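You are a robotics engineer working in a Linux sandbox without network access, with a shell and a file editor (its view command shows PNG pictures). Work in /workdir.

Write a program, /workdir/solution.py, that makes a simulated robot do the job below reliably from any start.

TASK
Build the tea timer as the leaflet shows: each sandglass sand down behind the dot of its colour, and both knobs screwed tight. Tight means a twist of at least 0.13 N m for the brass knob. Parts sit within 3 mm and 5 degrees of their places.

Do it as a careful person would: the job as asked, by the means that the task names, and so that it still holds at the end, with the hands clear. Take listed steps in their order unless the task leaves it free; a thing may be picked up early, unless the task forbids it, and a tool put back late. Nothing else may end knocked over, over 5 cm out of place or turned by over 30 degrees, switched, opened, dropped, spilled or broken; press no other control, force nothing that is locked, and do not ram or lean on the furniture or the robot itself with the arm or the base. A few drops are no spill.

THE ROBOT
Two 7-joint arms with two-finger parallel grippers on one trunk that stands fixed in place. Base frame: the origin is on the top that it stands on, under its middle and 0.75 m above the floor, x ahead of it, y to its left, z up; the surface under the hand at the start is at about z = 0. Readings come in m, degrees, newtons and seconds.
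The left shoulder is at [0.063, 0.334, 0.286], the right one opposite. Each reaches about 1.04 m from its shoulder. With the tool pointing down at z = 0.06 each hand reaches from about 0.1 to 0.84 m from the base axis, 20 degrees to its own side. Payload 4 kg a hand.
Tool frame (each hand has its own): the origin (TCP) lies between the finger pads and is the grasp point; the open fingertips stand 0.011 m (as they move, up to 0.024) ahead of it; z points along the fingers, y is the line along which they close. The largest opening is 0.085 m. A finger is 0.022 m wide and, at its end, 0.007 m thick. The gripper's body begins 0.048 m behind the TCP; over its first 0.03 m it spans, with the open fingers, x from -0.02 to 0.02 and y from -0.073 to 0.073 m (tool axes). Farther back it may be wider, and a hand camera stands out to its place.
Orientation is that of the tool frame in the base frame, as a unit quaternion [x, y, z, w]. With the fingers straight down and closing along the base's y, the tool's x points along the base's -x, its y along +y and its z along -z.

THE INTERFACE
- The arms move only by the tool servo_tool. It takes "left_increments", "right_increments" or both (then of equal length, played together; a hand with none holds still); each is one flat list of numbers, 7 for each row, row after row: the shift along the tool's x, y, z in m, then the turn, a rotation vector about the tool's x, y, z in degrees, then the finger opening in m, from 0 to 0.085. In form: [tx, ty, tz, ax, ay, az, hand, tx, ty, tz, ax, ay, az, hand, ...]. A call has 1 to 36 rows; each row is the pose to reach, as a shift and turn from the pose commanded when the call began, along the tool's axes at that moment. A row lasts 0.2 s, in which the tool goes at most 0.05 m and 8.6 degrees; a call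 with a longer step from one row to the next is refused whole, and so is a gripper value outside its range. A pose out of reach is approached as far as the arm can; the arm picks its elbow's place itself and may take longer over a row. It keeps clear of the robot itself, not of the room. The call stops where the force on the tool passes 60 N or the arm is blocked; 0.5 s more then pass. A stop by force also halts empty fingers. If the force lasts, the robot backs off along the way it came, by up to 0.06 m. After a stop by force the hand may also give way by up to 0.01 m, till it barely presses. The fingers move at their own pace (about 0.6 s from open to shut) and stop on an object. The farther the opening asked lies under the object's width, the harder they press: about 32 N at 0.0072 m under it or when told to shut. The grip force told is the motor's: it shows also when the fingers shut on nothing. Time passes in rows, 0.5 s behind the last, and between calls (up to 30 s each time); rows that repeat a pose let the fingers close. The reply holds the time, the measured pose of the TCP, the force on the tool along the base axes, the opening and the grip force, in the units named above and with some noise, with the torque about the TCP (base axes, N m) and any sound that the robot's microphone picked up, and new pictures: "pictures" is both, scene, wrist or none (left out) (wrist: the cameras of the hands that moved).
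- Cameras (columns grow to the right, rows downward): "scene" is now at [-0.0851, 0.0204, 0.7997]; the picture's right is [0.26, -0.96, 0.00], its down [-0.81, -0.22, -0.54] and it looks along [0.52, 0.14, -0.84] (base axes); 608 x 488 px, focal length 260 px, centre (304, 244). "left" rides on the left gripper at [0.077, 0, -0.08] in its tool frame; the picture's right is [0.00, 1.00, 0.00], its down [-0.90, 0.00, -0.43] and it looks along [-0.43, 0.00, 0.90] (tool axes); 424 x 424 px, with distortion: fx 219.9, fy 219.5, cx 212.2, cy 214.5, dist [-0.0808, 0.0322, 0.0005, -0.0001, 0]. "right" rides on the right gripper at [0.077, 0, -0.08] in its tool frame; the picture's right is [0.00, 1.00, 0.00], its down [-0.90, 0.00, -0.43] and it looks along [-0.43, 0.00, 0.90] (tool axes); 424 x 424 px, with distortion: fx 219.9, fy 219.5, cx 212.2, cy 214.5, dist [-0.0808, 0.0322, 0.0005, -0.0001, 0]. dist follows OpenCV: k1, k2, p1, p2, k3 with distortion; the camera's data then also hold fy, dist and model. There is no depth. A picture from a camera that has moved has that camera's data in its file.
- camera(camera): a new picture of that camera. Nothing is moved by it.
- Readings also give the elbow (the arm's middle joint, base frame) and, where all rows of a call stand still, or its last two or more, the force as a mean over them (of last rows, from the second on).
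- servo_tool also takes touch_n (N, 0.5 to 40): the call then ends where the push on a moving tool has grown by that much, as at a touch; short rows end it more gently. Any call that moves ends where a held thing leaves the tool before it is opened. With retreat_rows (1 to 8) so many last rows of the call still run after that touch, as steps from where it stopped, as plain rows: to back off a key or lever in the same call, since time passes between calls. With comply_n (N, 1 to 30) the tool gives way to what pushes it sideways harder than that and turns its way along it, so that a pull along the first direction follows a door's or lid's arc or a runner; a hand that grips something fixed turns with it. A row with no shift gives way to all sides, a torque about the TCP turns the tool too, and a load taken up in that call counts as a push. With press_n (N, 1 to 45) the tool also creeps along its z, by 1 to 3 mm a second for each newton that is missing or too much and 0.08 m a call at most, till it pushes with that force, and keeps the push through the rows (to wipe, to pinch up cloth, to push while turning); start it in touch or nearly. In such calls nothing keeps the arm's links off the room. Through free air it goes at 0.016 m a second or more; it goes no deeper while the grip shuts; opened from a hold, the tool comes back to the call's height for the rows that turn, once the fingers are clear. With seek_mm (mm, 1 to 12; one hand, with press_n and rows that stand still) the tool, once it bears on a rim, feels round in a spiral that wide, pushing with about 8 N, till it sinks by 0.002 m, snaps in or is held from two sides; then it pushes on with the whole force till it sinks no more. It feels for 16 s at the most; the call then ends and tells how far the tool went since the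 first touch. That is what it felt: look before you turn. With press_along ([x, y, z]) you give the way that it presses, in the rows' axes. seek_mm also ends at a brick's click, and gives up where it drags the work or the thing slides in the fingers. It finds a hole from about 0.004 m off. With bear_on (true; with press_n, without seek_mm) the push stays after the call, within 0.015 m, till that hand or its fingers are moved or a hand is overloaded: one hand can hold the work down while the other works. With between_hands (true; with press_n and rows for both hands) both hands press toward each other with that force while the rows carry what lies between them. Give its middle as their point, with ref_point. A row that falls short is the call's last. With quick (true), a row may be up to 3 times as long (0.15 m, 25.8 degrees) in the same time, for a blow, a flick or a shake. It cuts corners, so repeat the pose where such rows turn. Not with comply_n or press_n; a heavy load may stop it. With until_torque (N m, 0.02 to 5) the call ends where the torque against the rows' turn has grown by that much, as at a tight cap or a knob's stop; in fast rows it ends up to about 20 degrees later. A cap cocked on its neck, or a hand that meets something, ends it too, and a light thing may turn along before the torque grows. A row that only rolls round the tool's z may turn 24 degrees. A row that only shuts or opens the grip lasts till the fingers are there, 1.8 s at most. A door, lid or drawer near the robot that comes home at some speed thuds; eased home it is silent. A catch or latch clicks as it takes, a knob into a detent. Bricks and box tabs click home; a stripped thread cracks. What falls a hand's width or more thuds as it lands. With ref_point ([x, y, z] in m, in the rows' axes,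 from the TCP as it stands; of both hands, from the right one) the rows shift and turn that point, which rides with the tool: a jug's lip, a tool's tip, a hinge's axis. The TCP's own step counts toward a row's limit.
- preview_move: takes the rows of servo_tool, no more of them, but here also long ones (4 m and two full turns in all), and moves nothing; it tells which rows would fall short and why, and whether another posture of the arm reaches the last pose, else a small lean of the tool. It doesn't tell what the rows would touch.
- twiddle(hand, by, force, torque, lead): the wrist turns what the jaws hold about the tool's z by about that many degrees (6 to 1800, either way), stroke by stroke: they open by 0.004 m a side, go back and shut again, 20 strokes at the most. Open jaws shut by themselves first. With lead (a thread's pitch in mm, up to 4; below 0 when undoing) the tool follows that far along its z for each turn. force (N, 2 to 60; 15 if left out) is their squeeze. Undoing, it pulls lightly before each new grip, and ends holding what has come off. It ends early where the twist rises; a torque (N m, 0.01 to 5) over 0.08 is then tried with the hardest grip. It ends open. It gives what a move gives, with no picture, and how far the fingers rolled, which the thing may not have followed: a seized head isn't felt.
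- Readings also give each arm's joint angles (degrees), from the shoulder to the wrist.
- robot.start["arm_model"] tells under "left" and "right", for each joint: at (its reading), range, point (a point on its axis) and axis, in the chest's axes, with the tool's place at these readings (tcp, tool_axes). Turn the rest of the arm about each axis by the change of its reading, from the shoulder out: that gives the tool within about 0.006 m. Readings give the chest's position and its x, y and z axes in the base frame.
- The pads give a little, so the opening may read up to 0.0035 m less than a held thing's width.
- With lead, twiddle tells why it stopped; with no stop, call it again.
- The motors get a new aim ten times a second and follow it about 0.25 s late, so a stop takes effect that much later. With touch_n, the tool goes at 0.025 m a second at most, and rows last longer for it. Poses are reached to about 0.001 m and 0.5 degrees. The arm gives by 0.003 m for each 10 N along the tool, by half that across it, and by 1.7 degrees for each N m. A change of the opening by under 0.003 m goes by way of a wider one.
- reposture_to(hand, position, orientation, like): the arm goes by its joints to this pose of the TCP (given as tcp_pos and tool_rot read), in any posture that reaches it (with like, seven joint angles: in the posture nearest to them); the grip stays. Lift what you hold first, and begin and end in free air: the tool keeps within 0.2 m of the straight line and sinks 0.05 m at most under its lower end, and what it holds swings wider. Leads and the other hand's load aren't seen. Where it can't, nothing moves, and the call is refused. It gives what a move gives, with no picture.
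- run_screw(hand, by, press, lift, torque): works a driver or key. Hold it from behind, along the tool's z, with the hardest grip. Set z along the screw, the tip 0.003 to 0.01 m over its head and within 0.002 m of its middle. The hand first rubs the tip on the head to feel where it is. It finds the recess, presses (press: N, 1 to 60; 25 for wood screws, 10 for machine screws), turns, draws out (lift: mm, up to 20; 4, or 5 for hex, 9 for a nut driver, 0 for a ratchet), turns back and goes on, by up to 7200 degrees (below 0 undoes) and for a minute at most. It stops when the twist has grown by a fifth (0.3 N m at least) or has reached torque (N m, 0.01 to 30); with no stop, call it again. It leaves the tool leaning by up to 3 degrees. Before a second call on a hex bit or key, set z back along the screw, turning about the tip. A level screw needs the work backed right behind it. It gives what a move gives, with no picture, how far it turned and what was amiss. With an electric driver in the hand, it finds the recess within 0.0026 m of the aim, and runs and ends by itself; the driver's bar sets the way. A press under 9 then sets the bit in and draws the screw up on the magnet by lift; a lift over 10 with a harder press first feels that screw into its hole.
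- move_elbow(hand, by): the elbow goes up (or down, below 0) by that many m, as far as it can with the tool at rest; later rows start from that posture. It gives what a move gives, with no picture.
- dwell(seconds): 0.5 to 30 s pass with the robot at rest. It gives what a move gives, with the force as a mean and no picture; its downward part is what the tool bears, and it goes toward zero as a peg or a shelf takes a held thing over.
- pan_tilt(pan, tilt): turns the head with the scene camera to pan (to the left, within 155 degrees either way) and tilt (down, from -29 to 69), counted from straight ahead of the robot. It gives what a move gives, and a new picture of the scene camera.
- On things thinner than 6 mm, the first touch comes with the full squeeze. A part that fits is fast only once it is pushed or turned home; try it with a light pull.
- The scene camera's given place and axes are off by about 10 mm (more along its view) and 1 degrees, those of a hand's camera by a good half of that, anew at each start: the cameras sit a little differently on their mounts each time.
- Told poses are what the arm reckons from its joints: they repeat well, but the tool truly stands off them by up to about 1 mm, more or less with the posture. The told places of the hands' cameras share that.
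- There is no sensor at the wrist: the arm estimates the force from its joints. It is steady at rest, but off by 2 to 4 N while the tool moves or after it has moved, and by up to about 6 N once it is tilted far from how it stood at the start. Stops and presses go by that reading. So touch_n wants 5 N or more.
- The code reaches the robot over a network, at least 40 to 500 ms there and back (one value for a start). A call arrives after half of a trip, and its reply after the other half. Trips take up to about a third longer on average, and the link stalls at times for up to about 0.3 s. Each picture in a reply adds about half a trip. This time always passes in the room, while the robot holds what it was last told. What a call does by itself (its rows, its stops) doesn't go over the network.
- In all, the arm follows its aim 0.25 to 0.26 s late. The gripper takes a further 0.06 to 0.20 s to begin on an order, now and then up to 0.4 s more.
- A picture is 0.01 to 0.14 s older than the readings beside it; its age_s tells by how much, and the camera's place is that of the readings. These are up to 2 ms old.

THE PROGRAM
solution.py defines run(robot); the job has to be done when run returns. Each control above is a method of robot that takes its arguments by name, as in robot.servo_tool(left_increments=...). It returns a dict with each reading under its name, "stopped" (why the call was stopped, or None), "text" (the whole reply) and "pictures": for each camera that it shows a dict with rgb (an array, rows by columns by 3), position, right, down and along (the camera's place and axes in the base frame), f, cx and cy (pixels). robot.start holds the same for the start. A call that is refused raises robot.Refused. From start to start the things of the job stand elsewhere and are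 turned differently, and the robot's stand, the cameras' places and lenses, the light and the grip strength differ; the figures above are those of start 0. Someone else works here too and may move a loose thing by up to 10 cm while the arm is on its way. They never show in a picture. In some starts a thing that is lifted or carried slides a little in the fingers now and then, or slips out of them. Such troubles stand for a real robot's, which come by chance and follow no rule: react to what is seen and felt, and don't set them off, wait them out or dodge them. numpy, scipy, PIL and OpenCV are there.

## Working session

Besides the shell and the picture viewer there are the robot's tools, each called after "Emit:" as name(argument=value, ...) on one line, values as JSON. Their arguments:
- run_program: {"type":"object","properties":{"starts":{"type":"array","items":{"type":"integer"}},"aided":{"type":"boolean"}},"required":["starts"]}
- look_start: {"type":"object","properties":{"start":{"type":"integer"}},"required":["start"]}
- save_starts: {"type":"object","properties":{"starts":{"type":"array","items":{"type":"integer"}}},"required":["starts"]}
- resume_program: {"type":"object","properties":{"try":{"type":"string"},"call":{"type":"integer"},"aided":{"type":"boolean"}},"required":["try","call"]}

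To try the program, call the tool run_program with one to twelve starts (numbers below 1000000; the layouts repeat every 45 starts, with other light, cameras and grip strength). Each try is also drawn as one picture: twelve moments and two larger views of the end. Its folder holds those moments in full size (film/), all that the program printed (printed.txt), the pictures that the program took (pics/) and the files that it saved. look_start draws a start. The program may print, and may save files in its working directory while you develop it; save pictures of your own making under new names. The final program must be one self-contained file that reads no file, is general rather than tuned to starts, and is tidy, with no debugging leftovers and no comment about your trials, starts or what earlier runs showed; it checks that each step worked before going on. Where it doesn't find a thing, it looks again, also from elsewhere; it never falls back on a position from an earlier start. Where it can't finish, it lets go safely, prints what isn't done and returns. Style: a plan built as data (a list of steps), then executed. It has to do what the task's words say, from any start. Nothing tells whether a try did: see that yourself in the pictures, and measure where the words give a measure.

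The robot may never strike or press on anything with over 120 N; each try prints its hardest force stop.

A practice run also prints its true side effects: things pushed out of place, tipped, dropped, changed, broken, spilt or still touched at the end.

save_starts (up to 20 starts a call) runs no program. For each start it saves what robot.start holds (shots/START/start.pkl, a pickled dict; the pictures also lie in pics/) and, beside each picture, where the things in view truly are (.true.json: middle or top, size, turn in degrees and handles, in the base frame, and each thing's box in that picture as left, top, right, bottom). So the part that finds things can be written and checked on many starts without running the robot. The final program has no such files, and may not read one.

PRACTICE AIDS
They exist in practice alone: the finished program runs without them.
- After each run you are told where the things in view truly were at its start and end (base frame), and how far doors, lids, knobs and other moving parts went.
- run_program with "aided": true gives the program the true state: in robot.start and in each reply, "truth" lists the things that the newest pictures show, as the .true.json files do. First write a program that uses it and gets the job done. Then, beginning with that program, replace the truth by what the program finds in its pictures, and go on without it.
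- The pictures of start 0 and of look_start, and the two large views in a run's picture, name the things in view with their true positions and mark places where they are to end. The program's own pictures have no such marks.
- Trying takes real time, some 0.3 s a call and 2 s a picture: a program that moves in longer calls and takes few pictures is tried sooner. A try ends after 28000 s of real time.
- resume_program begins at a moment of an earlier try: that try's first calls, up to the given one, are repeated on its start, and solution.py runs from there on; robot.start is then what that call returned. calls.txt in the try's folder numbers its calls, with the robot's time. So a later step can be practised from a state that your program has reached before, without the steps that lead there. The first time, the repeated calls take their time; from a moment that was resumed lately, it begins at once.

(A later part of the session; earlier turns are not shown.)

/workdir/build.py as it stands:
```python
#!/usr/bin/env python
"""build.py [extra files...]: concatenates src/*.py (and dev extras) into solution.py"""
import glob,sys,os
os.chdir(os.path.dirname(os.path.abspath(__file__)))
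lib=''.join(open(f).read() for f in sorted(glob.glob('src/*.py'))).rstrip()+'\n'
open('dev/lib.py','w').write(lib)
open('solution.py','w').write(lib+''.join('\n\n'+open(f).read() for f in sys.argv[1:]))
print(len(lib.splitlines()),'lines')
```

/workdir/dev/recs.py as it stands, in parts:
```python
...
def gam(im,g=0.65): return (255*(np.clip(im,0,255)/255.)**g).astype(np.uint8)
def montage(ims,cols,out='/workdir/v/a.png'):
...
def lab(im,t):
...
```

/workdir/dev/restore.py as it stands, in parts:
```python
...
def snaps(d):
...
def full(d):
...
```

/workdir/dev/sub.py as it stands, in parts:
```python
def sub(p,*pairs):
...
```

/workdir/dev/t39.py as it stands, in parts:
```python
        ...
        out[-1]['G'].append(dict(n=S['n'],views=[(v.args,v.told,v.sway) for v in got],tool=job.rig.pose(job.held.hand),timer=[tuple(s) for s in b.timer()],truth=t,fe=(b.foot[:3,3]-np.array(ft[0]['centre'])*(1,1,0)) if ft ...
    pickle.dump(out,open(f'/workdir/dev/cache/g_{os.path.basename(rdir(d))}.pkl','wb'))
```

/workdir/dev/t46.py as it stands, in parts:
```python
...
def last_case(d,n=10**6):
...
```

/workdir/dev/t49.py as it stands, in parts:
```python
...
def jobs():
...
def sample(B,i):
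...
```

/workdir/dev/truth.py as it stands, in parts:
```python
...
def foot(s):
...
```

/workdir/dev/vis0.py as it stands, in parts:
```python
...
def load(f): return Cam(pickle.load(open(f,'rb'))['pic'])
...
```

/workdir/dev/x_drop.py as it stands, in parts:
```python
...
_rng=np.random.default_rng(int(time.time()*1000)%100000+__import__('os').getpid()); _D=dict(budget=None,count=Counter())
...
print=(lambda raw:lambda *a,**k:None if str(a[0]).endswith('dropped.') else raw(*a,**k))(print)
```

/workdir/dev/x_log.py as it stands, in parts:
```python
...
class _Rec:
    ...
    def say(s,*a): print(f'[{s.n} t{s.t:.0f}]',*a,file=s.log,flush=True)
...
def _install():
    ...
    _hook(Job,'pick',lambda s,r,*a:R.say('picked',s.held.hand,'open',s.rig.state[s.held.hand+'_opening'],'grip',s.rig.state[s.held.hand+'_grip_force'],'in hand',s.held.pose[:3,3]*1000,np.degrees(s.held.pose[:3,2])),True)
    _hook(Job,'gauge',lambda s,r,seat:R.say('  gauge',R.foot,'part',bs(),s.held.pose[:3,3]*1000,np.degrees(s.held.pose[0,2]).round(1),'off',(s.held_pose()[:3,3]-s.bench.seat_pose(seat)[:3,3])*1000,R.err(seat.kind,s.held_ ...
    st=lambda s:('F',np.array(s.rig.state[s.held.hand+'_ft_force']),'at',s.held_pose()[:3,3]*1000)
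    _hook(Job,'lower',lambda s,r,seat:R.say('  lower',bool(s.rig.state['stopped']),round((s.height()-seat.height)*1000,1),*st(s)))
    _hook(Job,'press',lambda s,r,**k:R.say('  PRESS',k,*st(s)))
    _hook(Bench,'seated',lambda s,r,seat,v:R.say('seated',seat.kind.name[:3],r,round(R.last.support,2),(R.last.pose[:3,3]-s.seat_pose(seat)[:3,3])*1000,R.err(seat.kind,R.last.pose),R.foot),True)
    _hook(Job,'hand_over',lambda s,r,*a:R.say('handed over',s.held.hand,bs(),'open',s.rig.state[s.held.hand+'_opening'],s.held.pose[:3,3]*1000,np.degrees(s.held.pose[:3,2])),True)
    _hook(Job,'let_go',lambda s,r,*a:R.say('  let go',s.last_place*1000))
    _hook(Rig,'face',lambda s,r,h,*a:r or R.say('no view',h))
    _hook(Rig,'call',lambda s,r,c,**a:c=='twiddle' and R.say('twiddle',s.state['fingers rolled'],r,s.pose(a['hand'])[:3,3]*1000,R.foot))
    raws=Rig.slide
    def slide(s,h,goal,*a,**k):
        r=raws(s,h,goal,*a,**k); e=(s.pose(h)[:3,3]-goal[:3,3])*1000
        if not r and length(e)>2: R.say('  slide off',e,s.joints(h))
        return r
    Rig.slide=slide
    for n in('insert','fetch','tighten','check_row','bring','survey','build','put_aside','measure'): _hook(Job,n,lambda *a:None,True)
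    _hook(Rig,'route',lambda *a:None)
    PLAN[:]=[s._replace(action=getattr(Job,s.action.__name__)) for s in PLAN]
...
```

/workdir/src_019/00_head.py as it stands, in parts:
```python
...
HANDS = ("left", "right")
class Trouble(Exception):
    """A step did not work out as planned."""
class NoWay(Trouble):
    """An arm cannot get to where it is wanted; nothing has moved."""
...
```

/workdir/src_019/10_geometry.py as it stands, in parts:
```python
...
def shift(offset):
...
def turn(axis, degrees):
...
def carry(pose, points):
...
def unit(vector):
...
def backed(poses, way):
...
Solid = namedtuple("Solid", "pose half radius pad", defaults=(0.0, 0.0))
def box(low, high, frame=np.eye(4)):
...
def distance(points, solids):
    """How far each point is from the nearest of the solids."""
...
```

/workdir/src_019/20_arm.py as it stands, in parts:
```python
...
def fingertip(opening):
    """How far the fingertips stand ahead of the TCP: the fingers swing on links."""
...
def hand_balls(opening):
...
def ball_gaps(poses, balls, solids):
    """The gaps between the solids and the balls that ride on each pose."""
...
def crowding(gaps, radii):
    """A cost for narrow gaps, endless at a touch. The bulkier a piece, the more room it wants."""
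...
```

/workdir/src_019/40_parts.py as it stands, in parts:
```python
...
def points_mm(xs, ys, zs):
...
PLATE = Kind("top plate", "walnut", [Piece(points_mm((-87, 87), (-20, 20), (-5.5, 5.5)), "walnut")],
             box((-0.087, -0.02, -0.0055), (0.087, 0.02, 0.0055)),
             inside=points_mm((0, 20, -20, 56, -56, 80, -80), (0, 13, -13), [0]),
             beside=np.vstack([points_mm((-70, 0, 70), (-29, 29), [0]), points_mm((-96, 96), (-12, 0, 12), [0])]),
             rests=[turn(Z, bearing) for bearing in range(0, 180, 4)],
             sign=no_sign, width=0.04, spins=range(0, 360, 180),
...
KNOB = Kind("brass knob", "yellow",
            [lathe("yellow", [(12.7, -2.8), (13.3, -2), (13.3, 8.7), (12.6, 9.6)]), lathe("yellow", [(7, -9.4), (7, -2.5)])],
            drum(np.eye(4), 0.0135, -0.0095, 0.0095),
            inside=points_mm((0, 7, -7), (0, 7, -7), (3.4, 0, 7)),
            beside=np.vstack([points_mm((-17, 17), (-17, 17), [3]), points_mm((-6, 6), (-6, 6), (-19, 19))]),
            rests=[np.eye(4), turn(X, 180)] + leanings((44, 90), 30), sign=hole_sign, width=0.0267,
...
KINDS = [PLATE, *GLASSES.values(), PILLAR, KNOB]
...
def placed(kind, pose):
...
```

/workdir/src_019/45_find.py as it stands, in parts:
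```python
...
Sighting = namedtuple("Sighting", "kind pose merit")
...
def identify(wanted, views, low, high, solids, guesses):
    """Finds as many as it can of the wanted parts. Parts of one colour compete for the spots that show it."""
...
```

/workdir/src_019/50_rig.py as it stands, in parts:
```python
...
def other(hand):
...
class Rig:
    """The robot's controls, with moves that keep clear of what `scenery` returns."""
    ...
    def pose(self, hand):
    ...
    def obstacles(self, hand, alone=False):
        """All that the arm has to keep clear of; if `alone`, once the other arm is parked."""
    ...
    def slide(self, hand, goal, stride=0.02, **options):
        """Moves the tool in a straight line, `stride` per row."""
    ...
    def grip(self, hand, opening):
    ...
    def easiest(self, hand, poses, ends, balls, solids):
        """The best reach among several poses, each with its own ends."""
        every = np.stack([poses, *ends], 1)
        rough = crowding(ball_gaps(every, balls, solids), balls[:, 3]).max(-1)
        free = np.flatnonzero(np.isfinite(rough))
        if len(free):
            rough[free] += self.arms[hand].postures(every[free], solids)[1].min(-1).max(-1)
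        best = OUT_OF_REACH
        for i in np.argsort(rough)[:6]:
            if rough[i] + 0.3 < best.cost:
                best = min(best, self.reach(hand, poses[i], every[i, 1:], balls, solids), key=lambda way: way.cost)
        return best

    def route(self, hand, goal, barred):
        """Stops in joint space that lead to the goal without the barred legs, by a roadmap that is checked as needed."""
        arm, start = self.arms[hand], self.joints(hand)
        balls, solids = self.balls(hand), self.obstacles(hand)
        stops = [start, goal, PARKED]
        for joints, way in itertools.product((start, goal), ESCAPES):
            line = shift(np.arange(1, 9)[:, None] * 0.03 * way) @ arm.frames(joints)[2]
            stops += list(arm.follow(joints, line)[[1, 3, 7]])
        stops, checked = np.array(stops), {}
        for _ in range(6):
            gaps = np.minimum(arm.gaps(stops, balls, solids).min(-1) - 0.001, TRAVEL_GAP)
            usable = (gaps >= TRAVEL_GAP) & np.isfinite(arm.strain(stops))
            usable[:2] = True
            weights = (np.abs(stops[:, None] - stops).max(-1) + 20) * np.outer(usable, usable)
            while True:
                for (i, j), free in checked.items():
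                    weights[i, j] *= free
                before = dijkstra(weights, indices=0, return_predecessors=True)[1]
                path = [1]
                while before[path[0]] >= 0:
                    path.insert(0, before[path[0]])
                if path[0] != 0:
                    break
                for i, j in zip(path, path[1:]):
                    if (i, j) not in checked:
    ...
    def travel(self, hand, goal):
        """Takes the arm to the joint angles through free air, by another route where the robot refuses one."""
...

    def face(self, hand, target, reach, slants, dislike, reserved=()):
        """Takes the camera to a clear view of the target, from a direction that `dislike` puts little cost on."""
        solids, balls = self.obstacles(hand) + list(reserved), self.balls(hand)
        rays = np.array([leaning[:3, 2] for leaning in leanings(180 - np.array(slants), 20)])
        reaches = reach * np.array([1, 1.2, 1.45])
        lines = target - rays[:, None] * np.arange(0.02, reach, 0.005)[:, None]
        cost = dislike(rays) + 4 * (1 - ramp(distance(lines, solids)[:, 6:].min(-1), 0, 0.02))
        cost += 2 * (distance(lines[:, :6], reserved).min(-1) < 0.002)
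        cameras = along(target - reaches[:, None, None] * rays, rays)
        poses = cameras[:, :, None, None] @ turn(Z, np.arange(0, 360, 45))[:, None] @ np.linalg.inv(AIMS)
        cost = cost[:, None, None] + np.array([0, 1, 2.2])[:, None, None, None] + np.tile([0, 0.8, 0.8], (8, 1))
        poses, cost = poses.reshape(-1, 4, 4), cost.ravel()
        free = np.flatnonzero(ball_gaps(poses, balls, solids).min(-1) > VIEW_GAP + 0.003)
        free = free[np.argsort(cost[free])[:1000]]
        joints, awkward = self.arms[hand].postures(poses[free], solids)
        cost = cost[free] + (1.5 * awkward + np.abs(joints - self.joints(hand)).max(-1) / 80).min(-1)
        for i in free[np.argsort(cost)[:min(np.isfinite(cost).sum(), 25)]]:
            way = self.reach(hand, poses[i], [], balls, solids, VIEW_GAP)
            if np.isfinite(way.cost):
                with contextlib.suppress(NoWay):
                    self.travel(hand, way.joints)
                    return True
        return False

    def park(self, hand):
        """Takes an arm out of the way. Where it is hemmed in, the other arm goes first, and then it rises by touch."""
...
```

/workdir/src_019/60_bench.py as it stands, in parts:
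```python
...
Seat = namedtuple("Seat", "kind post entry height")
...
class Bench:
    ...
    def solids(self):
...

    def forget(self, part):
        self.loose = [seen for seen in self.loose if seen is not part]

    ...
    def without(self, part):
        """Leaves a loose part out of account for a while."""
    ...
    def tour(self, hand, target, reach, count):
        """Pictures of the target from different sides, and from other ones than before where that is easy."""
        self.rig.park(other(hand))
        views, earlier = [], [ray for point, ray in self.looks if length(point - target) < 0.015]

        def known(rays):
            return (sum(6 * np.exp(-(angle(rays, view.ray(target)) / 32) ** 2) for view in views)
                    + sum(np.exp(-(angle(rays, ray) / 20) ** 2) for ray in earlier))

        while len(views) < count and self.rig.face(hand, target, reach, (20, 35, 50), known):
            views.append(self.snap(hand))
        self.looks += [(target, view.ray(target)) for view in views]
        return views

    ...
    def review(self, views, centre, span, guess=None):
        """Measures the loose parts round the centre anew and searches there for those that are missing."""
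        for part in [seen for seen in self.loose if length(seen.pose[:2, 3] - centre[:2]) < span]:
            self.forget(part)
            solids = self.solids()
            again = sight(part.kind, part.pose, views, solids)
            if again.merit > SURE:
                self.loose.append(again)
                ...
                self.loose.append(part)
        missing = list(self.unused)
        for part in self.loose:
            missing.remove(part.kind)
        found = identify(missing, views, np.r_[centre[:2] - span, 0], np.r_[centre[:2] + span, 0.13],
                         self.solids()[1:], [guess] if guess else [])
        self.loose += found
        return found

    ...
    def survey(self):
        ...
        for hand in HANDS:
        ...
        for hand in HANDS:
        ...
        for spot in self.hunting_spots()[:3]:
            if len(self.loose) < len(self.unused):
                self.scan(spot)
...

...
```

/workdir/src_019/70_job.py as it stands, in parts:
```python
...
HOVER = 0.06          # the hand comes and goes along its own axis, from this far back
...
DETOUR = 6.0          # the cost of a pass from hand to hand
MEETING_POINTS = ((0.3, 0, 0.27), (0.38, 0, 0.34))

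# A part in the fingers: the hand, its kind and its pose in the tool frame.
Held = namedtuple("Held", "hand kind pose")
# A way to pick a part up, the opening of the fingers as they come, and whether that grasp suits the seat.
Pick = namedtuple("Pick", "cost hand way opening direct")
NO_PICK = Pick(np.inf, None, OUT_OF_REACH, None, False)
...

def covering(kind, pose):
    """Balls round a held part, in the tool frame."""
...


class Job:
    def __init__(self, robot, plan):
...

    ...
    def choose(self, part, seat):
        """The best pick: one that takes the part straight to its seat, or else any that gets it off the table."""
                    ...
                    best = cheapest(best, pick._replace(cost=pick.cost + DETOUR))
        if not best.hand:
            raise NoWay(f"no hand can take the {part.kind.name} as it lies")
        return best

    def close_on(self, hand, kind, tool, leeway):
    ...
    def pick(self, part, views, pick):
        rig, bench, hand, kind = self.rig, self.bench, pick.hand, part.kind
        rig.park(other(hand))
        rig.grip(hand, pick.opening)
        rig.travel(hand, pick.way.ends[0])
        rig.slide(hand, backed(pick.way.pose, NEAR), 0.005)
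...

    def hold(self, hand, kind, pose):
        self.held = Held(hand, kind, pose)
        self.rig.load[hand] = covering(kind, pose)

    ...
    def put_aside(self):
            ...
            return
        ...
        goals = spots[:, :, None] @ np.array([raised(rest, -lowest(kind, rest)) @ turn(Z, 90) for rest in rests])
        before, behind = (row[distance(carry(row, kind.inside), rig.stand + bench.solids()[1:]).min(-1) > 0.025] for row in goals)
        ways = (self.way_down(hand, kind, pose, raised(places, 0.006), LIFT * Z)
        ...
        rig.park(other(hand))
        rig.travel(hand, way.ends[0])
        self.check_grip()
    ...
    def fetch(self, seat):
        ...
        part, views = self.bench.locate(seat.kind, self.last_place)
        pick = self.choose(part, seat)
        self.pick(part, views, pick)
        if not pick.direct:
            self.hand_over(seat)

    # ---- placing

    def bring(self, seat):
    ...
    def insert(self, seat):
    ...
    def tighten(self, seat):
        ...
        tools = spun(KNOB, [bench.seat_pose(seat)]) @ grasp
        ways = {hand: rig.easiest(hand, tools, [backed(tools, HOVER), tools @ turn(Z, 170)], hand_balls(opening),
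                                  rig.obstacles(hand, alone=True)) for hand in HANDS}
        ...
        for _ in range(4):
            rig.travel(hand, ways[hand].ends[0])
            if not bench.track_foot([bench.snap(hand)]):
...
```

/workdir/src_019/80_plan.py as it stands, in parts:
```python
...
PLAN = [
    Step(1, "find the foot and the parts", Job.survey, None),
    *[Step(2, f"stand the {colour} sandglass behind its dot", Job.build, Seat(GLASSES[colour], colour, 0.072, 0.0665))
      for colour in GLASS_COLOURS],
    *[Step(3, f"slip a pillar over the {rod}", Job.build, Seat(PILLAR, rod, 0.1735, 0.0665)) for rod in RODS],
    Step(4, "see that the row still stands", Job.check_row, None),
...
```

```bash
cd /workdir && cat > /tmp/e2.py <<'E'
import sys; sys.path.insert(0,'/workdir/dev')
from sub import sub
sub('src/50_rig.py',
('''    def face(self, hand, target, reach, slants, dislike, reserved=()):
        """Takes the camera to a clear view of the target, from a direction that `dislike` puts little cost on."""''',
'''    def face(self, hand, target, reach, slants, dislike, reserved=(), floor=0.0):
        """Takes the camera to a clear view of the target from a side that `dislike` spares, the hand staying over the floor."""'''),
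('''        poses, cost = poses.reshape(-1, 4, 4), cost.ravel()
''','''        poses, cost, solids = poses.reshape(-1, 4, 4), cost.ravel(), solids + [box((-2, -2, -1), (2, 2, floor))]
'''))
sub('src/60_bench.py',
('''    def forget(self, part):''','''    def missing(self):
        """The parts that are about, but have not been sighted."""
        return list((Counter(self.unused) - Counter(seen.kind for seen in self.loose)).elements())

    def forget(self, part):'''),
('''        while len(views) < count and self.rig.face(hand, target, reach, (20, 35, 50), known):''',
 '''        floor = max((2 * kind.solid.half[2] + 0.008 for kind in self.missing()), default=0.0)  # one may stand anywhere
        while len(views) < count and self.rig.face(hand, target, reach, (20, 35, 50), known, floor=floor):'''),
('''        missing = list(self.unused)
        for part in self.loose:
            missing.remove(part.kind)
        found = identify(missing, views,''','''        found = identify(self.missing(), views,'''),
('if len(self.loose) < len(self.unused):','if self.missing():'))
sub('src/70_job.py',
(('def covering(kind, pose):','class Job'),'''def core(kind):
    """Points along the middle of a part, so that balls of 15 mm round them cover it."""
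    return points_mm(range(-75, 76, 15), (-9, 9), [0]) if kind is PLATE else kind.solid.half * np.linspace(-0.8, 0.8, 7)[:, None]


'''),
('self.rig.load[hand] = covering(kind, pose)','self.rig.load[hand] = np.insert(carry(pose, core(kind)), 3, 0.015, axis=1)'),
('carry(row, kind.inside)','carry(row, core(kind))'))
E
python /tmp/e2.py && python build.py && cd dev && cat > t54.py <<'E'
from t49 import *
import t46
def plan_shove(job,part):
    rig,bench,kind=job.rig,job.bench,part.kind
    with bench.without(part):
        things=rig.stand+bench.solids()[1:]; solids={h:rig.obstacles(h,alone=True) for h in HANDS}
    long=part.pose[:3,0] if kind is PLATE or abs(part.pose[2,2])>0.9 else part.pose[:3,2]
    heads=[turn(Z,b)[:3,:3]@unit(long*(1,1,0)) for b in range(0,360,45 if kind is KNOB else 90)]
    surf=carry(part.pose,kind.surface); mid=carry(part.pose,core(kind)); opts=[]
    room=lambda p:np.minimum(distance(p,things),0.09).mean(-1)
    for h in heads:
        for way in (0.04,0.07,0.1,0.13):
            path=mid+np.linspace(0,way,14)[:,None,None]*h
            if distance(path,things).min()<min(distance(mid,things).min(),0.015)-0.002: break
            opts.append((room(path[-1])-room(mid)-0.1*way,way,h))
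    for gain,way,h in sorted(opts,key=lambda o:-o[0]):
        if gain<0.003: break
        c=part.pose[:3,3]; behind=c+h*(((surf-c)@h).min()-0.013)
        frame=shift(behind)@turn(Z,np.degrees(np.arctan2(h[1],h[0])))
        tools=np.array([frame@turn(X,a)@turn(Y,180+b)@turn(Z,s)@shift(Z*(0.001-fingertip(0))) for a in(0,15,-15,30,-30,45,-45) for b in(0,15,-15,30,-30,-45,45) for s in range(0,360,90)])
        tools=tools[ball_gaps(tools,hand_balls(0),[placed(kind,part.pose)]).min(-1)>0]
        ends=shift(way*h)@tools
        ws={hand:rig.easiest(hand,tools,[backed(tools,HOVER),ends],hand_balls(0),solids[hand]) for hand in HANDS} if len(tools) else {}
        for hand,w in ws.items():
            if np.isfinite(w.cost): return hand,w,way*h
def test(name,job,part,seat):
    out=[]
    for _ in range(3):
        try: job.choose(part,seat); out.append('TAKEN'); break
        except NoWay: pass
        p=plan_shove(job,part)
        if not p: out.append('stuck'); break
        out.append(f'{p[0][0]}{(p[2][:2]*1000).round()}'); job.bench.forget(part); part=part._replace(pose=shift(p[2])@part.pose); job.bench.loose.append(part)
    print(name,part.kind.name[:3],*out,end=' ; ',flush=True)
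if sys.argv[1]=='real':
    for d in (1360,1386,1364,1382,1488): test(d,*t46.last_case(d)[:3])
else:
    B=jobs()
    for i in [0,3,43,48,53,74,121,126,139,145,149,152,171,178,193,205,209,214,236,279,284,290]: test(i,*sample(B,i))
print()
E
(OMP_NUM_THREADS=1 python t54.py real > /tmp/a.out 2>&1 & OMP_NUM_THREADS=1 python t54.py s > /tmp/b.out 2>&1; wait); cat /tmp/a.out /tmp/b.out
```

```text
1679 lines
1360 pil TAKEN ; 1386 yel stuck ; 1364 bra l[  -6. -100.] TAKEN ; 1382 top stuck ; 1488 pil stuck ; 
0 yel stuck ; 3 yel stuck ; 43 pil l[125.  35.] TAKEN ; 48 yel stuck ; 53 bra l[-19. -98.] TAKEN ; 74 bra l[-99. -15.] TAKEN ; 121 pil stuck ; 126 yel r[-121.   47.] TAKEN ; 139 pil stuck ; 145 pil l[  15. -129.] TAKEN ; 149 bra stuck ; 152 bra stuck ; 171 yel stuck ; 178 pil r[-125.  -37.] TAKEN ; 193 pil stuck ; 205 pil stuck ; 209 bra l[-50.  86.] TAKEN ; 214 pil r[-88.  48.] TAKEN ; 236 bra stuck ; 279 yel l[-79. 103.] TAKEN ; 284 bra stuck ; 290 bra r[ 32. -62.] TAKEN ; 
```

```bash
cd /workdir/dev && cat > t55.py <<'E'
import sys; sys.argv=['x','none']
src=open('t54.py').read().split("if sys.argv[1]")[0]
src=src.replace("        if gain<0.003: break\n","        if gain<-0.02: break\n").replace("        for hand,w in ws.items():","        print('  ',round(gain*1000),way,(h*100).round(),len(tools),'free',np.isfinite(crowding(ball_gaps(np.stack([tools,ends],1),hand_balls(0),solids['left']),hand_balls(0)[:,3]).max(-1)).sum(),[round(w.cost,1) for w in ws.values()])\n        for hand,w in {}.items():")
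exec(src)
for d in (1488,1386,1382):
    job,part,seat,n=t46.last_case(d); print(d,(part.pose[:3,3]-job.bench.foot[:3,3])*1000,part.pose[:3,2]*100,[(p.kind.name[:3],((p.pose[:2,3]-job.bench.foot[:2,3])*1000).round().tolist()) for p in job.bench.loose]); plan_shove(job,part)
E
python t55.py
```

```text
1488 [ 50.2 -48.6   9.9] [   0.8 -100.    -1.8] [('pil', [50.0, -49.0])]
   57 0.13 [   1. -100.    0.] 98 free 0 [inf, inf]
   40 0.1 [   1. -100.    0.] 98 free 0 [inf, inf]
   33 0.04 [100.   1.   0.] 102 free 0 [inf, inf]
   16 0.07 [   1. -100.    0.] 98 free 0 [inf, inf]
   7 0.07 [100.   1.   0.] 102 free 0 [inf, inf]
   2 0.04 [   1. -100.    0.] 98 free 0 [inf, inf]
   -4 0.04 [ -1. 100.   0.] 98 free 0 [inf, inf]
   -7 0.07 [ -1. 100.   0.] 98 free 0 [inf, inf]
   -9 0.13 [ -1. 100.   0.] 98 free 0 [inf, inf]
   -10 0.1 [ -1. 100.   0.] 98 free 0 [inf, inf]
1386 [134.1 -39.9  11.2] [ 18.5 -98.3  -0.2] [('top', [-25.0, -250.0]), ('pil', [94.0, -207.0]), ('pil', [92.0, -293.0]), ('bra', [38.0, -253.0]), ('bra', [83.0, -121.0]), ('yel', [134.0, -40.0])]
   26 0.04 [-98. -19.   0.] 102 free 0 [inf, inf]
   5 0.07 [-98. -19.   0.] 102 free 0 [inf, inf]
   4 0.13 [-19.  98.   0.] 98 free 0 [inf, inf]
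   1 0.1 [-19.  98.   0.] 98 free 0 [inf, inf]
   -1 0.07 [-19.  98.   0.] 98 free 0 [inf, inf]
   -3 0.04 [-19.  98.   0.] 98 free 0 [inf, inf]
1382 [ 70.9 -44.9  16.7] [ 54.5 -14.9  82.5] [('bra', [36.0, -219.0]), ('bra', [36.0, -169.0]), ('top', [71.0, -45.0])]
   0 0.04 [25. 97.  0.] 102 free 4 [np.float64(2.7), inf]
   -2 0.07 [25. 97.  0.] 102 free 0 [inf, inf]
   -4 0.1 [25. 97.  0.] 102 free 0 [inf, inf]
   -4 0.13 [25. 97.  0.] 102 free 0 [inf, inf]
```

```bash
cd /workdir/dev && sed -i 's/tools=np.array(\[frame@turn(X,a)/tools=np.array([frame@shift(Y*side)@turn(X,a)/; s/for s in range(0,360,90)\])/for s in range(0,360,90) for side in (0,0.007,-0.007)])/' t54.py && (OMP_NUM_THREADS=1 python t54.py real > /tmp/a.out 2>&1 & OMP_NUM_THREADS=1 python t54.py s > /tmp/b.out 2>&1; wait); cat /tmp/a.out /tmp/b.out
```

```text
1360 pil TAKEN ; 1386 yel stuck ; 1364 bra l[  -6. -100.] TAKEN ; 1382 top stuck ; 1488 pil l[   1. -100.] TAKEN ; 
0 yel stuck ; 3 yel l[ 11. 130.] TAKEN ; 43 pil l[125.  35.] TAKEN ; 48 yel stuck ; 53 bra l[-19. -98.] TAKEN ; 74 bra l[-99. -15.] TAKEN ; 121 pil l[ 30. -96.] TAKEN ; 126 yel r[-121.   47.] TAKEN ; 139 pil r[ 67. -22.] TAKEN ; 145 pil l[  15. -129.] TAKEN ; 149 bra l[   7. -100.] TAKEN ; 152 bra stuck ; 171 yel stuck ; 178 pil l[-125.  -37.] TAKEN ; 193 pil l[   2. -130.] TAKEN ; 205 pil l[-14. -99.] TAKEN ; 209 bra l[-50.  86.] TAKEN ; 214 pil r[-88.  48.] TAKEN ; 236 bra l[ 16. -37.] TAKEN ; 279 yel l[-79. 103.] TAKEN ; 284 bra stuck ; 290 bra r[ 32. -62.] TAKEN ; 
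```

```bash
cd /workdir && cat > /tmp/e3.py <<'E'
import sys; sys.path.insert(0,'/workdir/dev')
from sub import sub
sub('src/70_job.py',
('''MEETING_POINTS = ((0.3, 0, 0.27), (0.38, 0, 0.34))
''','''MEETING_POINTS = ((0.3, 0, 0.27), (0.38, 0, 0.34))
# The tool's poses for a push with the shut fingers, in a frame at the fingertips whose x is the way of the push.
PUSHERS = np.array([shift(Y * side) @ turn(X, roll) @ turn(Y, 180 + pitch) @ turn(Z, twist) @ shift(-Z * fingertip(0))
                    for side in (0, 0.007, -0.007) for twist in range(0, 360, 90)
                    for roll, pitch in itertools.product(range(-45, 46, 15), repeat=2)])
'''),
('''class Job:''','''def pushes(part, things):
    """The free ways to push a lying part along or across itself, shortest first: the shift and the tool's poses behind it."""
    kind, pose, _ = part
    x, y, _ = pose[:3, 0 if abs(pose[2, 2]) > 0.6 else 2]
    frames = shift(pose[:3, 3]) @ turn(Z, np.degrees(np.arctan2(y, x)) + np.arange(0, 360, 45 if kind is KNOB else 90))
    for way, frame in itertools.product((0.05, 0.08, 0.11), frames):
        move = way * frame[:3, 0]
        gaps = distance(carry(pose, core(kind)) + np.linspace(0 * move, move, 12)[:, None], things).min(-1)
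        if gaps.min() > min(gaps[0], 0.015) - 0.002:
            rear = carry(np.linalg.inv(frame) @ pose, kind.surface)[:, 0].min()
            tools = frame @ shift((rear - 0.014, 0, -0.001)) @ PUSHERS
            yield shift(move), tools[ball_gaps(tools, hand_balls(0), [placed(kind, pose)]).min(-1) > 0.001]


class Job:'''),
('''        if not best.hand:
            raise NoWay(f"no hand can take the {part.kind.name} as it lies")
        return best
''','''        return best

    def way_out(self, part, seat):
        """The hand, its way and the shift for a push that takes a part out of a tight spot, to where it can be picked."""
        with self.bench.without(part):
            for move, tools in pushes(part, self.rig.stand + self.bench.solids()[1:]):
                ends = [backed(tools, HOVER), move @ tools, backed(move @ tools, HOVER)]
                hand, way = self.rig.either_hand(tools, ends, hand_balls(0))
                if np.isfinite(way.cost) and self.choose(part._replace(pose=move @ part.pose), seat).hand:
                    return hand, way, move
        raise NoWay(f"no hand can take the {part.kind.name} as it lies, nor push it free")

    def push_free(self, part, seat):
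        rig, (hand, way, move) = self.rig, self.way_out(part, seat)
        rig.park(other(hand))
        rig.grip(hand, 0.0)
        rig.travel(hand, way.ends[0])
        if not rig.slide(hand, way.pose, 0.003, touch_n=7):
            rig.slide(hand, move @ way.pose, 0.004, touch_n=8)
        pushed = shift((rig.pose(hand) - way.pose)[:3, 3] * (1, 1, 0)) @ part.pose
        self.bench.forget(part)
        self.bench.loose.append(part._replace(pose=pushed))
        self.last_place = pushed[:3, 3]
        rig.slide(hand, backed(rig.pose(hand), HOVER), 0.008)
        rig.grip(hand, part.kind.width)
'''),
('''        pick = self.choose(part, seat)
        self.pick(part, views, pick)
''','''        pick = self.choose(part, seat)
        if not pick.hand:
            if part.pose[2, 3] < 0.035:
                self.push_free(part, seat)
            raise Trouble(f"no hand could take the {part.kind.name} as it was")
        self.pick(part, views, pick)
'''),
(('        ways = {hand: rig.easiest(hand, tools, [backed(tools, HOVER), tools @ turn(Z, 170)]','        rig.park(other(hand))\n        rig.grip(hand, opening)\n        for _ in range(4)'),
'''        hand, way = rig.either_hand(tools, [backed(tools, HOVER), tools @ turn(Z, 170)], hand_balls(opening))
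        if not np.isfinite(way.cost):
            raise NoWay("no hand can turn the knob")
        on_foot = np.linalg.inv(bench.foot) @ way.pose
'''),
('rig.travel(hand, ways[hand].ends[0])','rig.travel(hand, way.ends[0])'))
sub('src/50_rig.py',
('''    def route(self''','''    def either_hand(self, poses, ends, balls):
        """The hand that reaches one of the poses best while the other is parked, and its way."""
        ways = {hand: self.easiest(hand, poses, ends, balls, self.obstacles(hand, alone=True)) for hand in HANDS}
        return min(ways.items(), key=lambda item: item[1].cost)

    def route(self'''))
E
python /tmp/e3.py && python build.py && cd dev && cat > t56.py <<'E'
from t49 import *
import t46
def test(name,job,part,seat):
    t=time.time()
    if job.choose(part,seat).hand: r='TAKEN'
    else:
        try: h,w,m=job.way_out(part,seat); r=f'{h[0]}{(m[:2,3]*1000).round()} c{w.cost:.1f}'
        except NoWay: r='stuck'
    print(name,part.kind.name[:3],r,f'{time.time()-t:.0f}s',end=' ; ',flush=True)
if sys.argv[1]=='real':
    for d in (1360,1386,1364,1382,1488): test(d,*t46.last_case(d)[:3])
else:
    B=jobs()
    for i in [0,3,43,48,53,74,121,126,139,145,149,152,171,178,193,205,209,214,236,279,284,290]: test(i,*sample(B,i))
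print()
E
(OMP_NUM_THREADS=1 python t56.py real > /tmp/a.out 2>&1 & OMP_NUM_THREADS=1 python t56.py s > /tmp/b.out 2>&1; wait); cat /tmp/a.out /tmp/b.out; cd ..
```

```text
1726 lines
1360 pil TAKEN 0s ; 1386 yel stuck 1s ; 1364 bra l[37. 33.] c1.0 1s ; 1382 top stuck 0s ; 1488 pil r[  0. -50.] c1.7 1s ; 
0 yel stuck 1s ; 3 yel l[ 4. 50.] c2.6 2s ; 43 pil r[48. 14.] c3.5 2s ; 48 yel l[49.  9.] c1.1 1s ; 53 bra l[-10. -49.] c0.8 0s ; 74 bra r[-49.  -8.] c2.2 1s ; 121 pil r[ 24. -76.] c2.3 2s ; 126 yel r[-47.  18.] c0.2 2s ; 139 pil r[ 48. -16.] c3.4 2s ; 145 pil l[-6. 50.] c0.3 1s ; 149 bra r[  6. -80.] c3.3 2s ; 152 bra l[-12.  49.] c2.7 0s ; 171 yel r[ -7. -50.] c0.5 1s ; 178 pil r[48. 14.] c3.8 2s ; 193 pil l[-1. 50.] c2.1 1s ; 205 pil stuck 1s ; 209 bra l[-25.  43.] c0.5 1s ; 214 pil r[-44.  24.] c1.3 2s ; 236 bra r[ 20. -46.] c2.2 1s ; 279 yel l[ 30. -40.] c1.0 2s ; 284 bra stuck 1s ; 290 bra r[ 36. -71.] c3.2 2s ; 
```

```bash
cd /workdir/dev && cat > gen_resume.py <<'E'
"""gen_resume.py DIR n : writes x_resume.py (after x_log) that goes on from the first 'build' snapshot at or after call n"""
from restore import *
import base64
d=sys.argv[1]; S=next(s for s in snaps(d) if s['name']=='build' and s['n']>=int(sys.argv[2])); st=full(d)[0][2]
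lite={k:st[k] for k in('arm_model','chest position','chest axes')}; lite['pictures']={'scene':{'position':list(st['pictures']['scene']['position'])}}
open('x_resume.py','w').write(f'''import base64
_LITE,_S=pickle.loads(base64.b64decode({base64.b64encode(pickle.dumps((lite,S)))!r}))
_BY={{k.name:k for k in KINDS}}; _built=[(_BY[x[0]],x[1]) for x in _S['built']]
def _survey(job,_):
    b=job.bench; S=_S
    for h in HANDS: b.mounts[h][:]=S['mounts'][h]
    b.room=[Solid(*x) for x in S['room']]; b.unseen=[]; b.foot=S['foot']; b.colours=S['colours']
    b.unused=[_BY[k] for k in S['unused']]; b.loose=[Sighting(_BY[x[0]],*x[1:]) for x in S['loose']]
    b.built={{(_BY[x[0]],x[1]):Seat(_BY[x[0]],*x[1:]) for x in S['built']}}; job.last_place=S['last']; job.rig.opening=dict(S['opening'])
_survey.__name__='survey'; Job.survey=_survey
PLAN[:]=[s for s in PLAN if not(s.action is Job.build and s.seat[:2] in _built) and s.stage in({sys.argv[3]})]
_run2=run
def run(robot):
    class W:
        start={{**robot.start,**_LITE}}; Refused=robot.Refused
        def __getattr__(s,n): return getattr(robot,n)
    _run2(W())
''')
print('resume at call',S['n'],S['seat'],S['held'])
E
grep -n "RAISE choose" ../runs/019_start1488/log.txt | head -3; python gen_resume.py 1488 470 1,3,4,8; cd .. && python build.py dev/x_log.py dev/x_resume.py; sed -n 468,500p runs/019_start1488/calls.txt | tr '\n' ';'
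```

```text
118:[520 t1249] RAISE choose no hand can take the pillar as it lies
125:[539 t1294] RAISE choose no hand can take the pillar as it lies
131:[559 t1344] RAISE choose no hand can take the pillar as it lies
resume at call 480 ('pillar', 'left rod', 0.1735, 0.0665) None
1726 lines
468 1124.3 s servo_tool;469 1125.8 s servo_tool;470 1126.2 s camera;471 1126.8 s camera;472 1130.8 s servo_tool;473 1138.3 s servo_tool;474 1141.1 s servo_tool;475 1141.4 s camera;476 1142.0 s camera;477 1144.7 s servo_tool;478 1147.2 s servo_tool;479 1147.7 s camera;480 1148.2 s camera;481 1151.3 s reposture_to;482 1153.8 s reposture_to;483 1156.4 s reposture_to;484 1156.7 s camera;485 1160.8 s reposture_to;486 1163.4 s reposture_to;487 1163.8 s camera;488 1168.2 s reposture_to;489 1169.7 s reposture_to;490 1170.1 s camera;491 1173.5 s reposture_to;492 1173.8 s camera;493 1176.0 s reposture_to;494 1179.2 s reposture_to;495 1179.6 s camera;496 1185.8 s reposture_to;497 1186.3 s camera;498 1191.3 s reposture_to;499 1196.3 s reposture_to;500 1198.0 s reposture_to;
```

Emit:
resume_program(try="runs/019_start1488", call=479, aided=true)

```text
start 1488: the program ran to its end; ended at 1156 s after 3 calls; force stops 0; side effects: none; picture: runs/020_start1488/film.png
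truly, at the start (base frame, m): red sandglass middle [0.198, 0.404, 0.022], turned -179.0 degrees; green sandglass middle [0.239, 0.24, 0.057], turned -90.0 degrees; yellow sandglass middle [0.269, 0.336, 0.056], turned -50.0 degrees; turned pillar middle [0.321, -0.125, 0.05], turned -87.0 degrees; turned pillar middle [0.326, -0.21, 0.05], turned -87.0 degrees; walnut top plate middle [0.205, -0.177, 0.022], turned -87.0 degrees; brass knob middle [0.254, -0.107, 0.018], turned 134.0 degrees; brass knob middle [0.274, -0.251, 0.018], turned 47.0 degrees; kettle lid middle [0.456, -0.122, 0.207], turned to 80.0 degrees (shut 0.0, open 80.0); kettle lid button middle [0.452, -0.145, 0.148], slid to -0.0 (shut 0.0, open 0.003); electric kettle middle [0.461, -0.09, 0.074], turned -99.0 degrees; stoneware cup middle [0.419, 0.037, 0.035], turned 111.0 degrees; kettle switch middle [0.451, -0.151, 0.016], turned to 0.0 degrees (shut 0.0, open 14.0); tea timer leaflet middle [0.632, 0.205, 0.147], turned -90.0 degrees; bottle cap middle [0.65, 0.523, 0.174], turned -52.0 degrees; stoneware cup middle [0.518, 0.037, 0.035], turned -23.0 degrees
truly, at the end (base frame, m): red sandglass middle [0.246, 0.01, 0.066], turned -140.0 degrees; green sandglass middle [0.245, 0.09, 0.066], turned -124.0 degrees; yellow sandglass middle [0.246, 0.051, 0.066], turned 48.0 degrees; turned pillar middle [0.296, 0.001, 0.009], turned -180.0 degrees; turned pillar middle [0.246, -0.022, 0.066], turned -68.0 degrees; walnut top plate middle [0.205, -0.176, 0.022], turned -86.0 degrees; brass knob middle [0.254, -0.106, 0.018], turned 134.0 degrees; brass knob middle [0.274, -0.25, 0.018], turned 48.0 degrees; pillar board middle [0.258, -0.173, 0.012], turned -86.0 degrees; cleaning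 cloth middle [0.345, -0.411, 0.005], its own corners [[0.197, -0.362, 0.001], [0.333, -0.545, 0.001], [0.475, -0.464, 0.025], [0.344, -0.292, 0.023]], 66% lying open; electric kettle middle [0.461, -0.09, 0.074], turned -99.0 degrees; kettle lid middle [0.456, -0.122, 0.207], turned to 80.0 degrees (shut 0.0, open 80.0); teaspoon middle [0.232, -0.578, 0.007], turned -2.0 degrees; slate timer foot middle [0.245, 0.05, 0.065], turned -90.0 degrees; stoneware cup middle [0.419, 0.037, 0.035], turned 111.0 degrees; tea bag middle [0.323, -0.656, 0.01]
truly, parts that move: kettle lid turns from 0 (shut) to 80 (open) degrees: 80 at the start, 80 to 80 on the way, 80 at the end; kettle lid button slides from 0 (shut) to 3 (open) mm: -0 at the start, -0 to -0 on the way, -0 at the end; kettle switch turns from 0 (shut) to 14 (open) degrees: 0 at the start, 0 to 0 on the way, 0 at the end; earbud case lid turns from 0 (shut) to 100 (open) degrees: -0 at the start, -0 to -0 on the way, -0 at the end
CRASH n, floor=floor):
                                 ~~~~~~~~~~~~~^^^^^^^^^^^^^^^^^^^^^^^^^^^^^^^^^^^^^^^^^^^^^^^^^^^^^^^
  File "solution.py", line 1785, in f
    after(self,r,*a,**k); return r
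    ~~~~~^^^^^^^^^^^^^^^
TypeError: _install.<locals>.<lambda>() got an unexpected keyword argument 'floor'

3 calls 0 pics 1155 s sim 6 s real 0 s cpu
```

```bash
cd /workdir && sed -i "s/_hook(Rig,'face',lambda s,r,h,\*a:/_hook(Rig,'face',lambda s,r,h,*a,**k:/; s/    _hook(Rig,'route',lambda \*a:None)/    _hook(Rig,'route',lambda *a:None); _hook(Job,'way_out',lambda s,r,p,*a:R.say('way out',r[0],round(r[1].cost,1),r[2][:3,3]*1000,'tool',r[1].pose[:3,3]*1000,r[1].pose[:3,2]*100)); _hook(Job,'push_free',lambda s,r,*a:R.say('pushed to',s.last_place*1000))/" dev/x_log.py && python build.py dev/x_log.py dev/x_resume.py
```

```text
1726 lines
```

Emit:
resume_program(try="runs/019_start1488", call=479, aided=true)

```text
start 1488: the program ran to its end; ended at 1496 s after 131 calls; force stops 0; side effects: none; picture: runs/021_start1488/film.png
truly, at the start (base frame, m): red sandglass middle [0.198, 0.404, 0.022], turned -179.0 degrees; green sandglass middle [0.239, 0.24, 0.057], turned -90.0 degrees; yellow sandglass middle [0.269, 0.336, 0.056], turned -50.0 degrees; turned pillar middle [0.321, -0.125, 0.05], turned -87.0 degrees; turned pillar middle [0.326, -0.21, 0.05], turned -87.0 degrees; walnut top plate middle [0.205, -0.177, 0.022], turned -87.0 degrees; brass knob middle [0.254, -0.107, 0.018], turned 134.0 degrees; brass knob middle [0.274, -0.251, 0.018], turned 47.0 degrees; kettle lid middle [0.456, -0.122, 0.207], turned to 80.0 degrees (shut 0.0, open 80.0); kettle lid button middle [0.452, -0.145, 0.148], slid to -0.0 (shut 0.0, open 0.003); electric kettle middle [0.461, -0.09, 0.074], turned -99.0 degrees; stoneware cup middle [0.419, 0.037, 0.035], turned 111.0 degrees; kettle switch middle [0.451, -0.151, 0.016], turned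 to 0.0 degrees (shut 0.0, open 14.0); tea timer leaflet middle [0.632, 0.205, 0.147], turned -90.0 degrees; bottle cap middle [0.65, 0.523, 0.174], turned -52.0 degrees; stoneware cup middle [0.518, 0.037, 0.035], turned -23.0 degrees
truly, at the end (base frame, m): red sandglass middle [0.246, 0.01, 0.066], turned -140.0 degrees; green sandglass middle [0.245, 0.09, 0.066], turned -124.0 degrees; yellow sandglass middle [0.246, 0.051, 0.066], turned 48.0 degrees; turned pillar middle [0.246, 0.122, 0.066], turned 65.0 degrees; turned pillar middle [0.246, -0.022, 0.066], turned -68.0 degrees; walnut top plate middle [0.205, -0.176, 0.022], turned -86.0 degrees; brass knob middle [0.254, -0.106, 0.018], turned 134.0 degrees; brass knob middle [0.274, -0.25, 0.018], turned 48.0 degrees
truly, parts that move: kettle lid turns from 0 (shut) to 80 (open) degrees: 80 at the start, 80 to 80 on the way, 80 at the end; kettle lid button slides from 0 (shut) to 3 (open) mm: -0 at the start, -0 to -0 on the way, -0 at the end; kettle switch turns from 0 (shut) to 14 (open) degrees: 0 at the start, 0 to 0 on the way, 0 at the end
Try 1 to slip a pillar over the left rod: no hand could take the pillar as it was.
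The tea timer is built.
131 calls 37 pics 1496 s sim 422 s real 39 s cpu
```

```bash
cd /workdir && grep -v "gauge\|lower\|seated\|PRESS" runs/021_start1488/log.txt | cut -c1-150 | head -24; cat > dev/x_push.py <<'E'
# practice only (after x_log, x_drop): now and then makes a dropped part that lies low count as untakeable, so that it is pushed
_choose=Job.choose; _F=Counter(); _W=[0]
def _c(s,part,seat):
    k=part.kind
    if not _W[0] and _D['count'][k]==1 and part.pose[2,3]<0.035 and not _F[k] and k is not PLATE and part.merit:
        _F[k]+=1
        if _rng.random()<0.6: R.say('FORCED push',k.name); return NO_PICK
    return _choose(s,part,seat)
Job.choose=_c
E
python build.py dev/x_log.py dev/x_drop.py dev/x_push.py; rm -rf src_022; cp -r src src_022
```

```text
[10 t1169] review 3 
[17 t1186] MOVED tea bag 63 [0.26, -0.658, 0.01] None
[17 t1186] review 3 
[27 t1218] review 3 pillar 0.60 err[-0.1  0.5  1.9] tilt 86/90
[39 t1249] review 3 pillar 0.59 err[0.2 0.5 1.5] tilt 90/90
[39 t1249] choose pillar [296.2   1.5  10.5] None inf
[39 t1249] choose pillar [296.3 -48.5  10.5] left 15.1 lean 72 open 38
[39 t1249] way out right 1.8 [  0.1 -50.    0. ] tool [309.6  58.   33.6] [-25.9  -0.  -96.6]
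[48 t1277] pushed to [297.6 -48.8  10.5]
[48 t1277] RAISE fetch no hand could take the pillar as it was
[66 t1323] review 3 
[72 t1337] review 3 pillar 0.65 err[-0.8  0.6 -0.6] tilt 92/90
[81 t1361] review 3 pillar 0.56 err[-0.4  0.8  0.4] tilt 89/90
[81 t1361] choose pillar [293.6 -46.2   9.4] left 7.0 lean 90 open 38
[91 t1389]   slide off [1.4 0.1 4.7] [60.9 43.4  0.1 99.8  1.3 37.8 31.2]
[93 t1393]   slide off [-2.8  0.5 -5.9] [61.  41.8  0.  99.1  1.6 40.3 31.1]
[94 t1395] picked left open 0.018 grip 20.4 in hand [-34.2   0.   24. ] [-57.3   0.   -0.3]
[104 t1423]   let go [379.4  -0.5 339.2]
[104 t1423] handed over right 0.65 open 0.0192 [ 1.2  0.  41.5] [ -0.    0.  -57.3]
[120 t1465]   let go [245.  122.7  66.1]
1726 lines
```

```bash
cd /workdir/dev && python tx.py ../runs/021_start1488 87 96 | cut -c1-250; python tx.py ../runs/021_start1488 43 48 | cut -c1-250; python - <<'E'
from restore import *
T=full('../runs/021_start1488'); print(T[91][2]['text'][:700])
ims=[lab(gam(T[n][2]['pictures'][T[n][1]['camera']]['rgb'])[::-1,::-1],str(n)) for n in range(58,92) if T[n][0]=='camera']
montage(ims[:3]+ims[-3:],3)
E
```

```text
87 repost l {'like': [60.91, 37.73, -0.16, 97.39, 1.21, 46.12, 31.54]} t1382 [291.6 -82.1  85.9] F [-0.8 -0.2 -1.8] q [61 38  0 97  1 46 32] 37.6 
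88 servo_ l {'rows': 4, 'last': [-0.1, 0.0, 19.4, 0.2, 0.0, 0.3, 37.5]} t1384 [291.3 -80.9  67.6] F [ 0.5  2.  -0.9] q [61 39  0 99  1 43 32] 37.6 
89 camera left
90 servo_ l {'rows': 1, 'last': [1.2, -0.3, 1.7, -0.3, 0.0, -0.3, 37.5]} t1386 [291.8 -83.1  65.1] F [ 0.4  1.9 -2.2] q [61 40  0 98  1 43 32] 37.6 
91 servo_ l {'touch_n': 7, 'rows': 14, 'last': [-1.1, 0.2, 39.2, 0.1, -0.1, -0.2, 37.5]} t1389 [293.  -80.9  30.6] F [-0.8  2.8  6.2] q [ 61  43   0 100   1  38  31] 38.0 
92 servo_ l {'rows': 4, 'last': [0.0, 0.0, 0.0, 0.0, 0.0, 0.0, 10.5]} t1391 [295.1 -81.5  32.2] F [3.  4.2 9. ] q [ 61  43   1 100   2  38  31] 18.0 
93 servo_ l {'rows': 5, 'last': [-0.4, -0.3, -20.0, -0.0, 0.0, 0.0, 10.5]} t1393 [292.3 -81.   46.3] F [-1.3  1.1 -4.1] q [61 42  0 99  2 40 31] 18.0 
94 servo_ l {'rows': 3, 'last': [-1.3, -0.2, -50.0, -0.0, 0.0, -0.0, 10.5]} t1395 [291.9 -80.   96.6] F [-1.5  1.2 -2.4] q [61 37  0 97  2 47 31] 18.0 
95 repost l {'like': [54.7, 21.29, -0.68, 105.2, 1.7, 54.6, 37.0]} t1398 [292.2   4.8 182. ] F [ 0.3 -0.4 -2.5] q [ 54  21  -1 105   2  55  37] 18.0 
96 repost l {'like': [-17.92, 31.74, -28.37, 109.81, -59.44, 71.56, -51.67]} t1405 [386.6  33.8 315.8] F [-5.3 -0.7 -3.1] q [-17  31 -27 110 -60  72 -51] 18.0 
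43 repost r {'like': [26.61, 10.15, 0.52, 84.44, -6.56, 62.51, 24.81]} t1262 [502.  -76.1 391.1] F [-0.6 -0.4  1.1] q [25 10 -1 84 -6 62 24] 0.0 
44 repost r {'like': [48.72, 42.2, 0.85, 88.98, -13.52, 59.73, 50.01]} t1264 [324.4  57.7  91.3] F [-0.4 -0.3  1.1] q [ 48  42  -1  89 -12  59  49] 0.0 
45 servo_ r {'touch_n': 7, 'rows': 20, 'last': [0.2, 0.7, 59.5, -0.0, -0.1, 0.1, 0.0]} t1269 [309.7  58.4  34.1] F [0.7 0.1 0.3] q [ 48  47  -2  93 -13  50  50] 0.0 
46 servo_ r {'touch_n': 8, 'rows': 13, 'last': [-50.4, 0.1, 0.3, -0.1, -0.2, -0.1, 0.0]} t1273 [311.    7.7  33.6] F [0.1 1.  0.5] q [ 44  44  -2 101 -12  47  53] 0.0 
47 servo_ r {'rows': 8, 'last': [0.0, 0.0, -60.0, 0.0, -0.0, -0.0, 0.0]} t1275 [326.3   8.   91.8] F [0.1 0.9 0.6] q [ 43  39  -2  96 -11  56  52] 0.0 
48 servo_ r {'rows': 4, 'last': [0.0, 0.0, 0.0, 0.0, 0.0, 0.0, 19.5]} t1277 [325.9   8.2  91.4] F [-0.6  0.6  0.4] q [ 43  39  -2  96 -11  56  52] 20.0 
time_s: 1389.3
left_tcp_pos: [0.293, -0.0809, 0.0306]
left_tool_rot: [-0.688, 0.726, 0.007, 0.009]
left_ft_force: [-0.8, 2.8, 6.2]
left_wrist_torque: [-0.27, -0.49, -0.21]
left_opening: 0.038
left_grip_force: 1.3
left_joint angles: [60.9, 43.4, 0.1, 99.8, 1.3, 37.8, 31.2]
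left_elbow: [0.205, 0.08, 0.5919]
right_tcp_pos: [0.4278, -0.3031, 0.6738]
right_tool_rot: [0.878, 0.028, 0.478, -0.017]
right_ft_force: [-0.1, 0.0, 0.4]
right_wrist_torque: [-0.15, 0.11, -0.13]
right_opening: 0.02
right_grip_force: 0.0
right_joint angles: [3.1, -22.0, -0.3, 80.1, -0.6, 64.9, 0.2]
right_elbow: [-0.097, -0.3441, 0.6761]
left joints allow a turn about the tool's z of: [190.0, -260.0]
chest position: [-0.0, 0.
```

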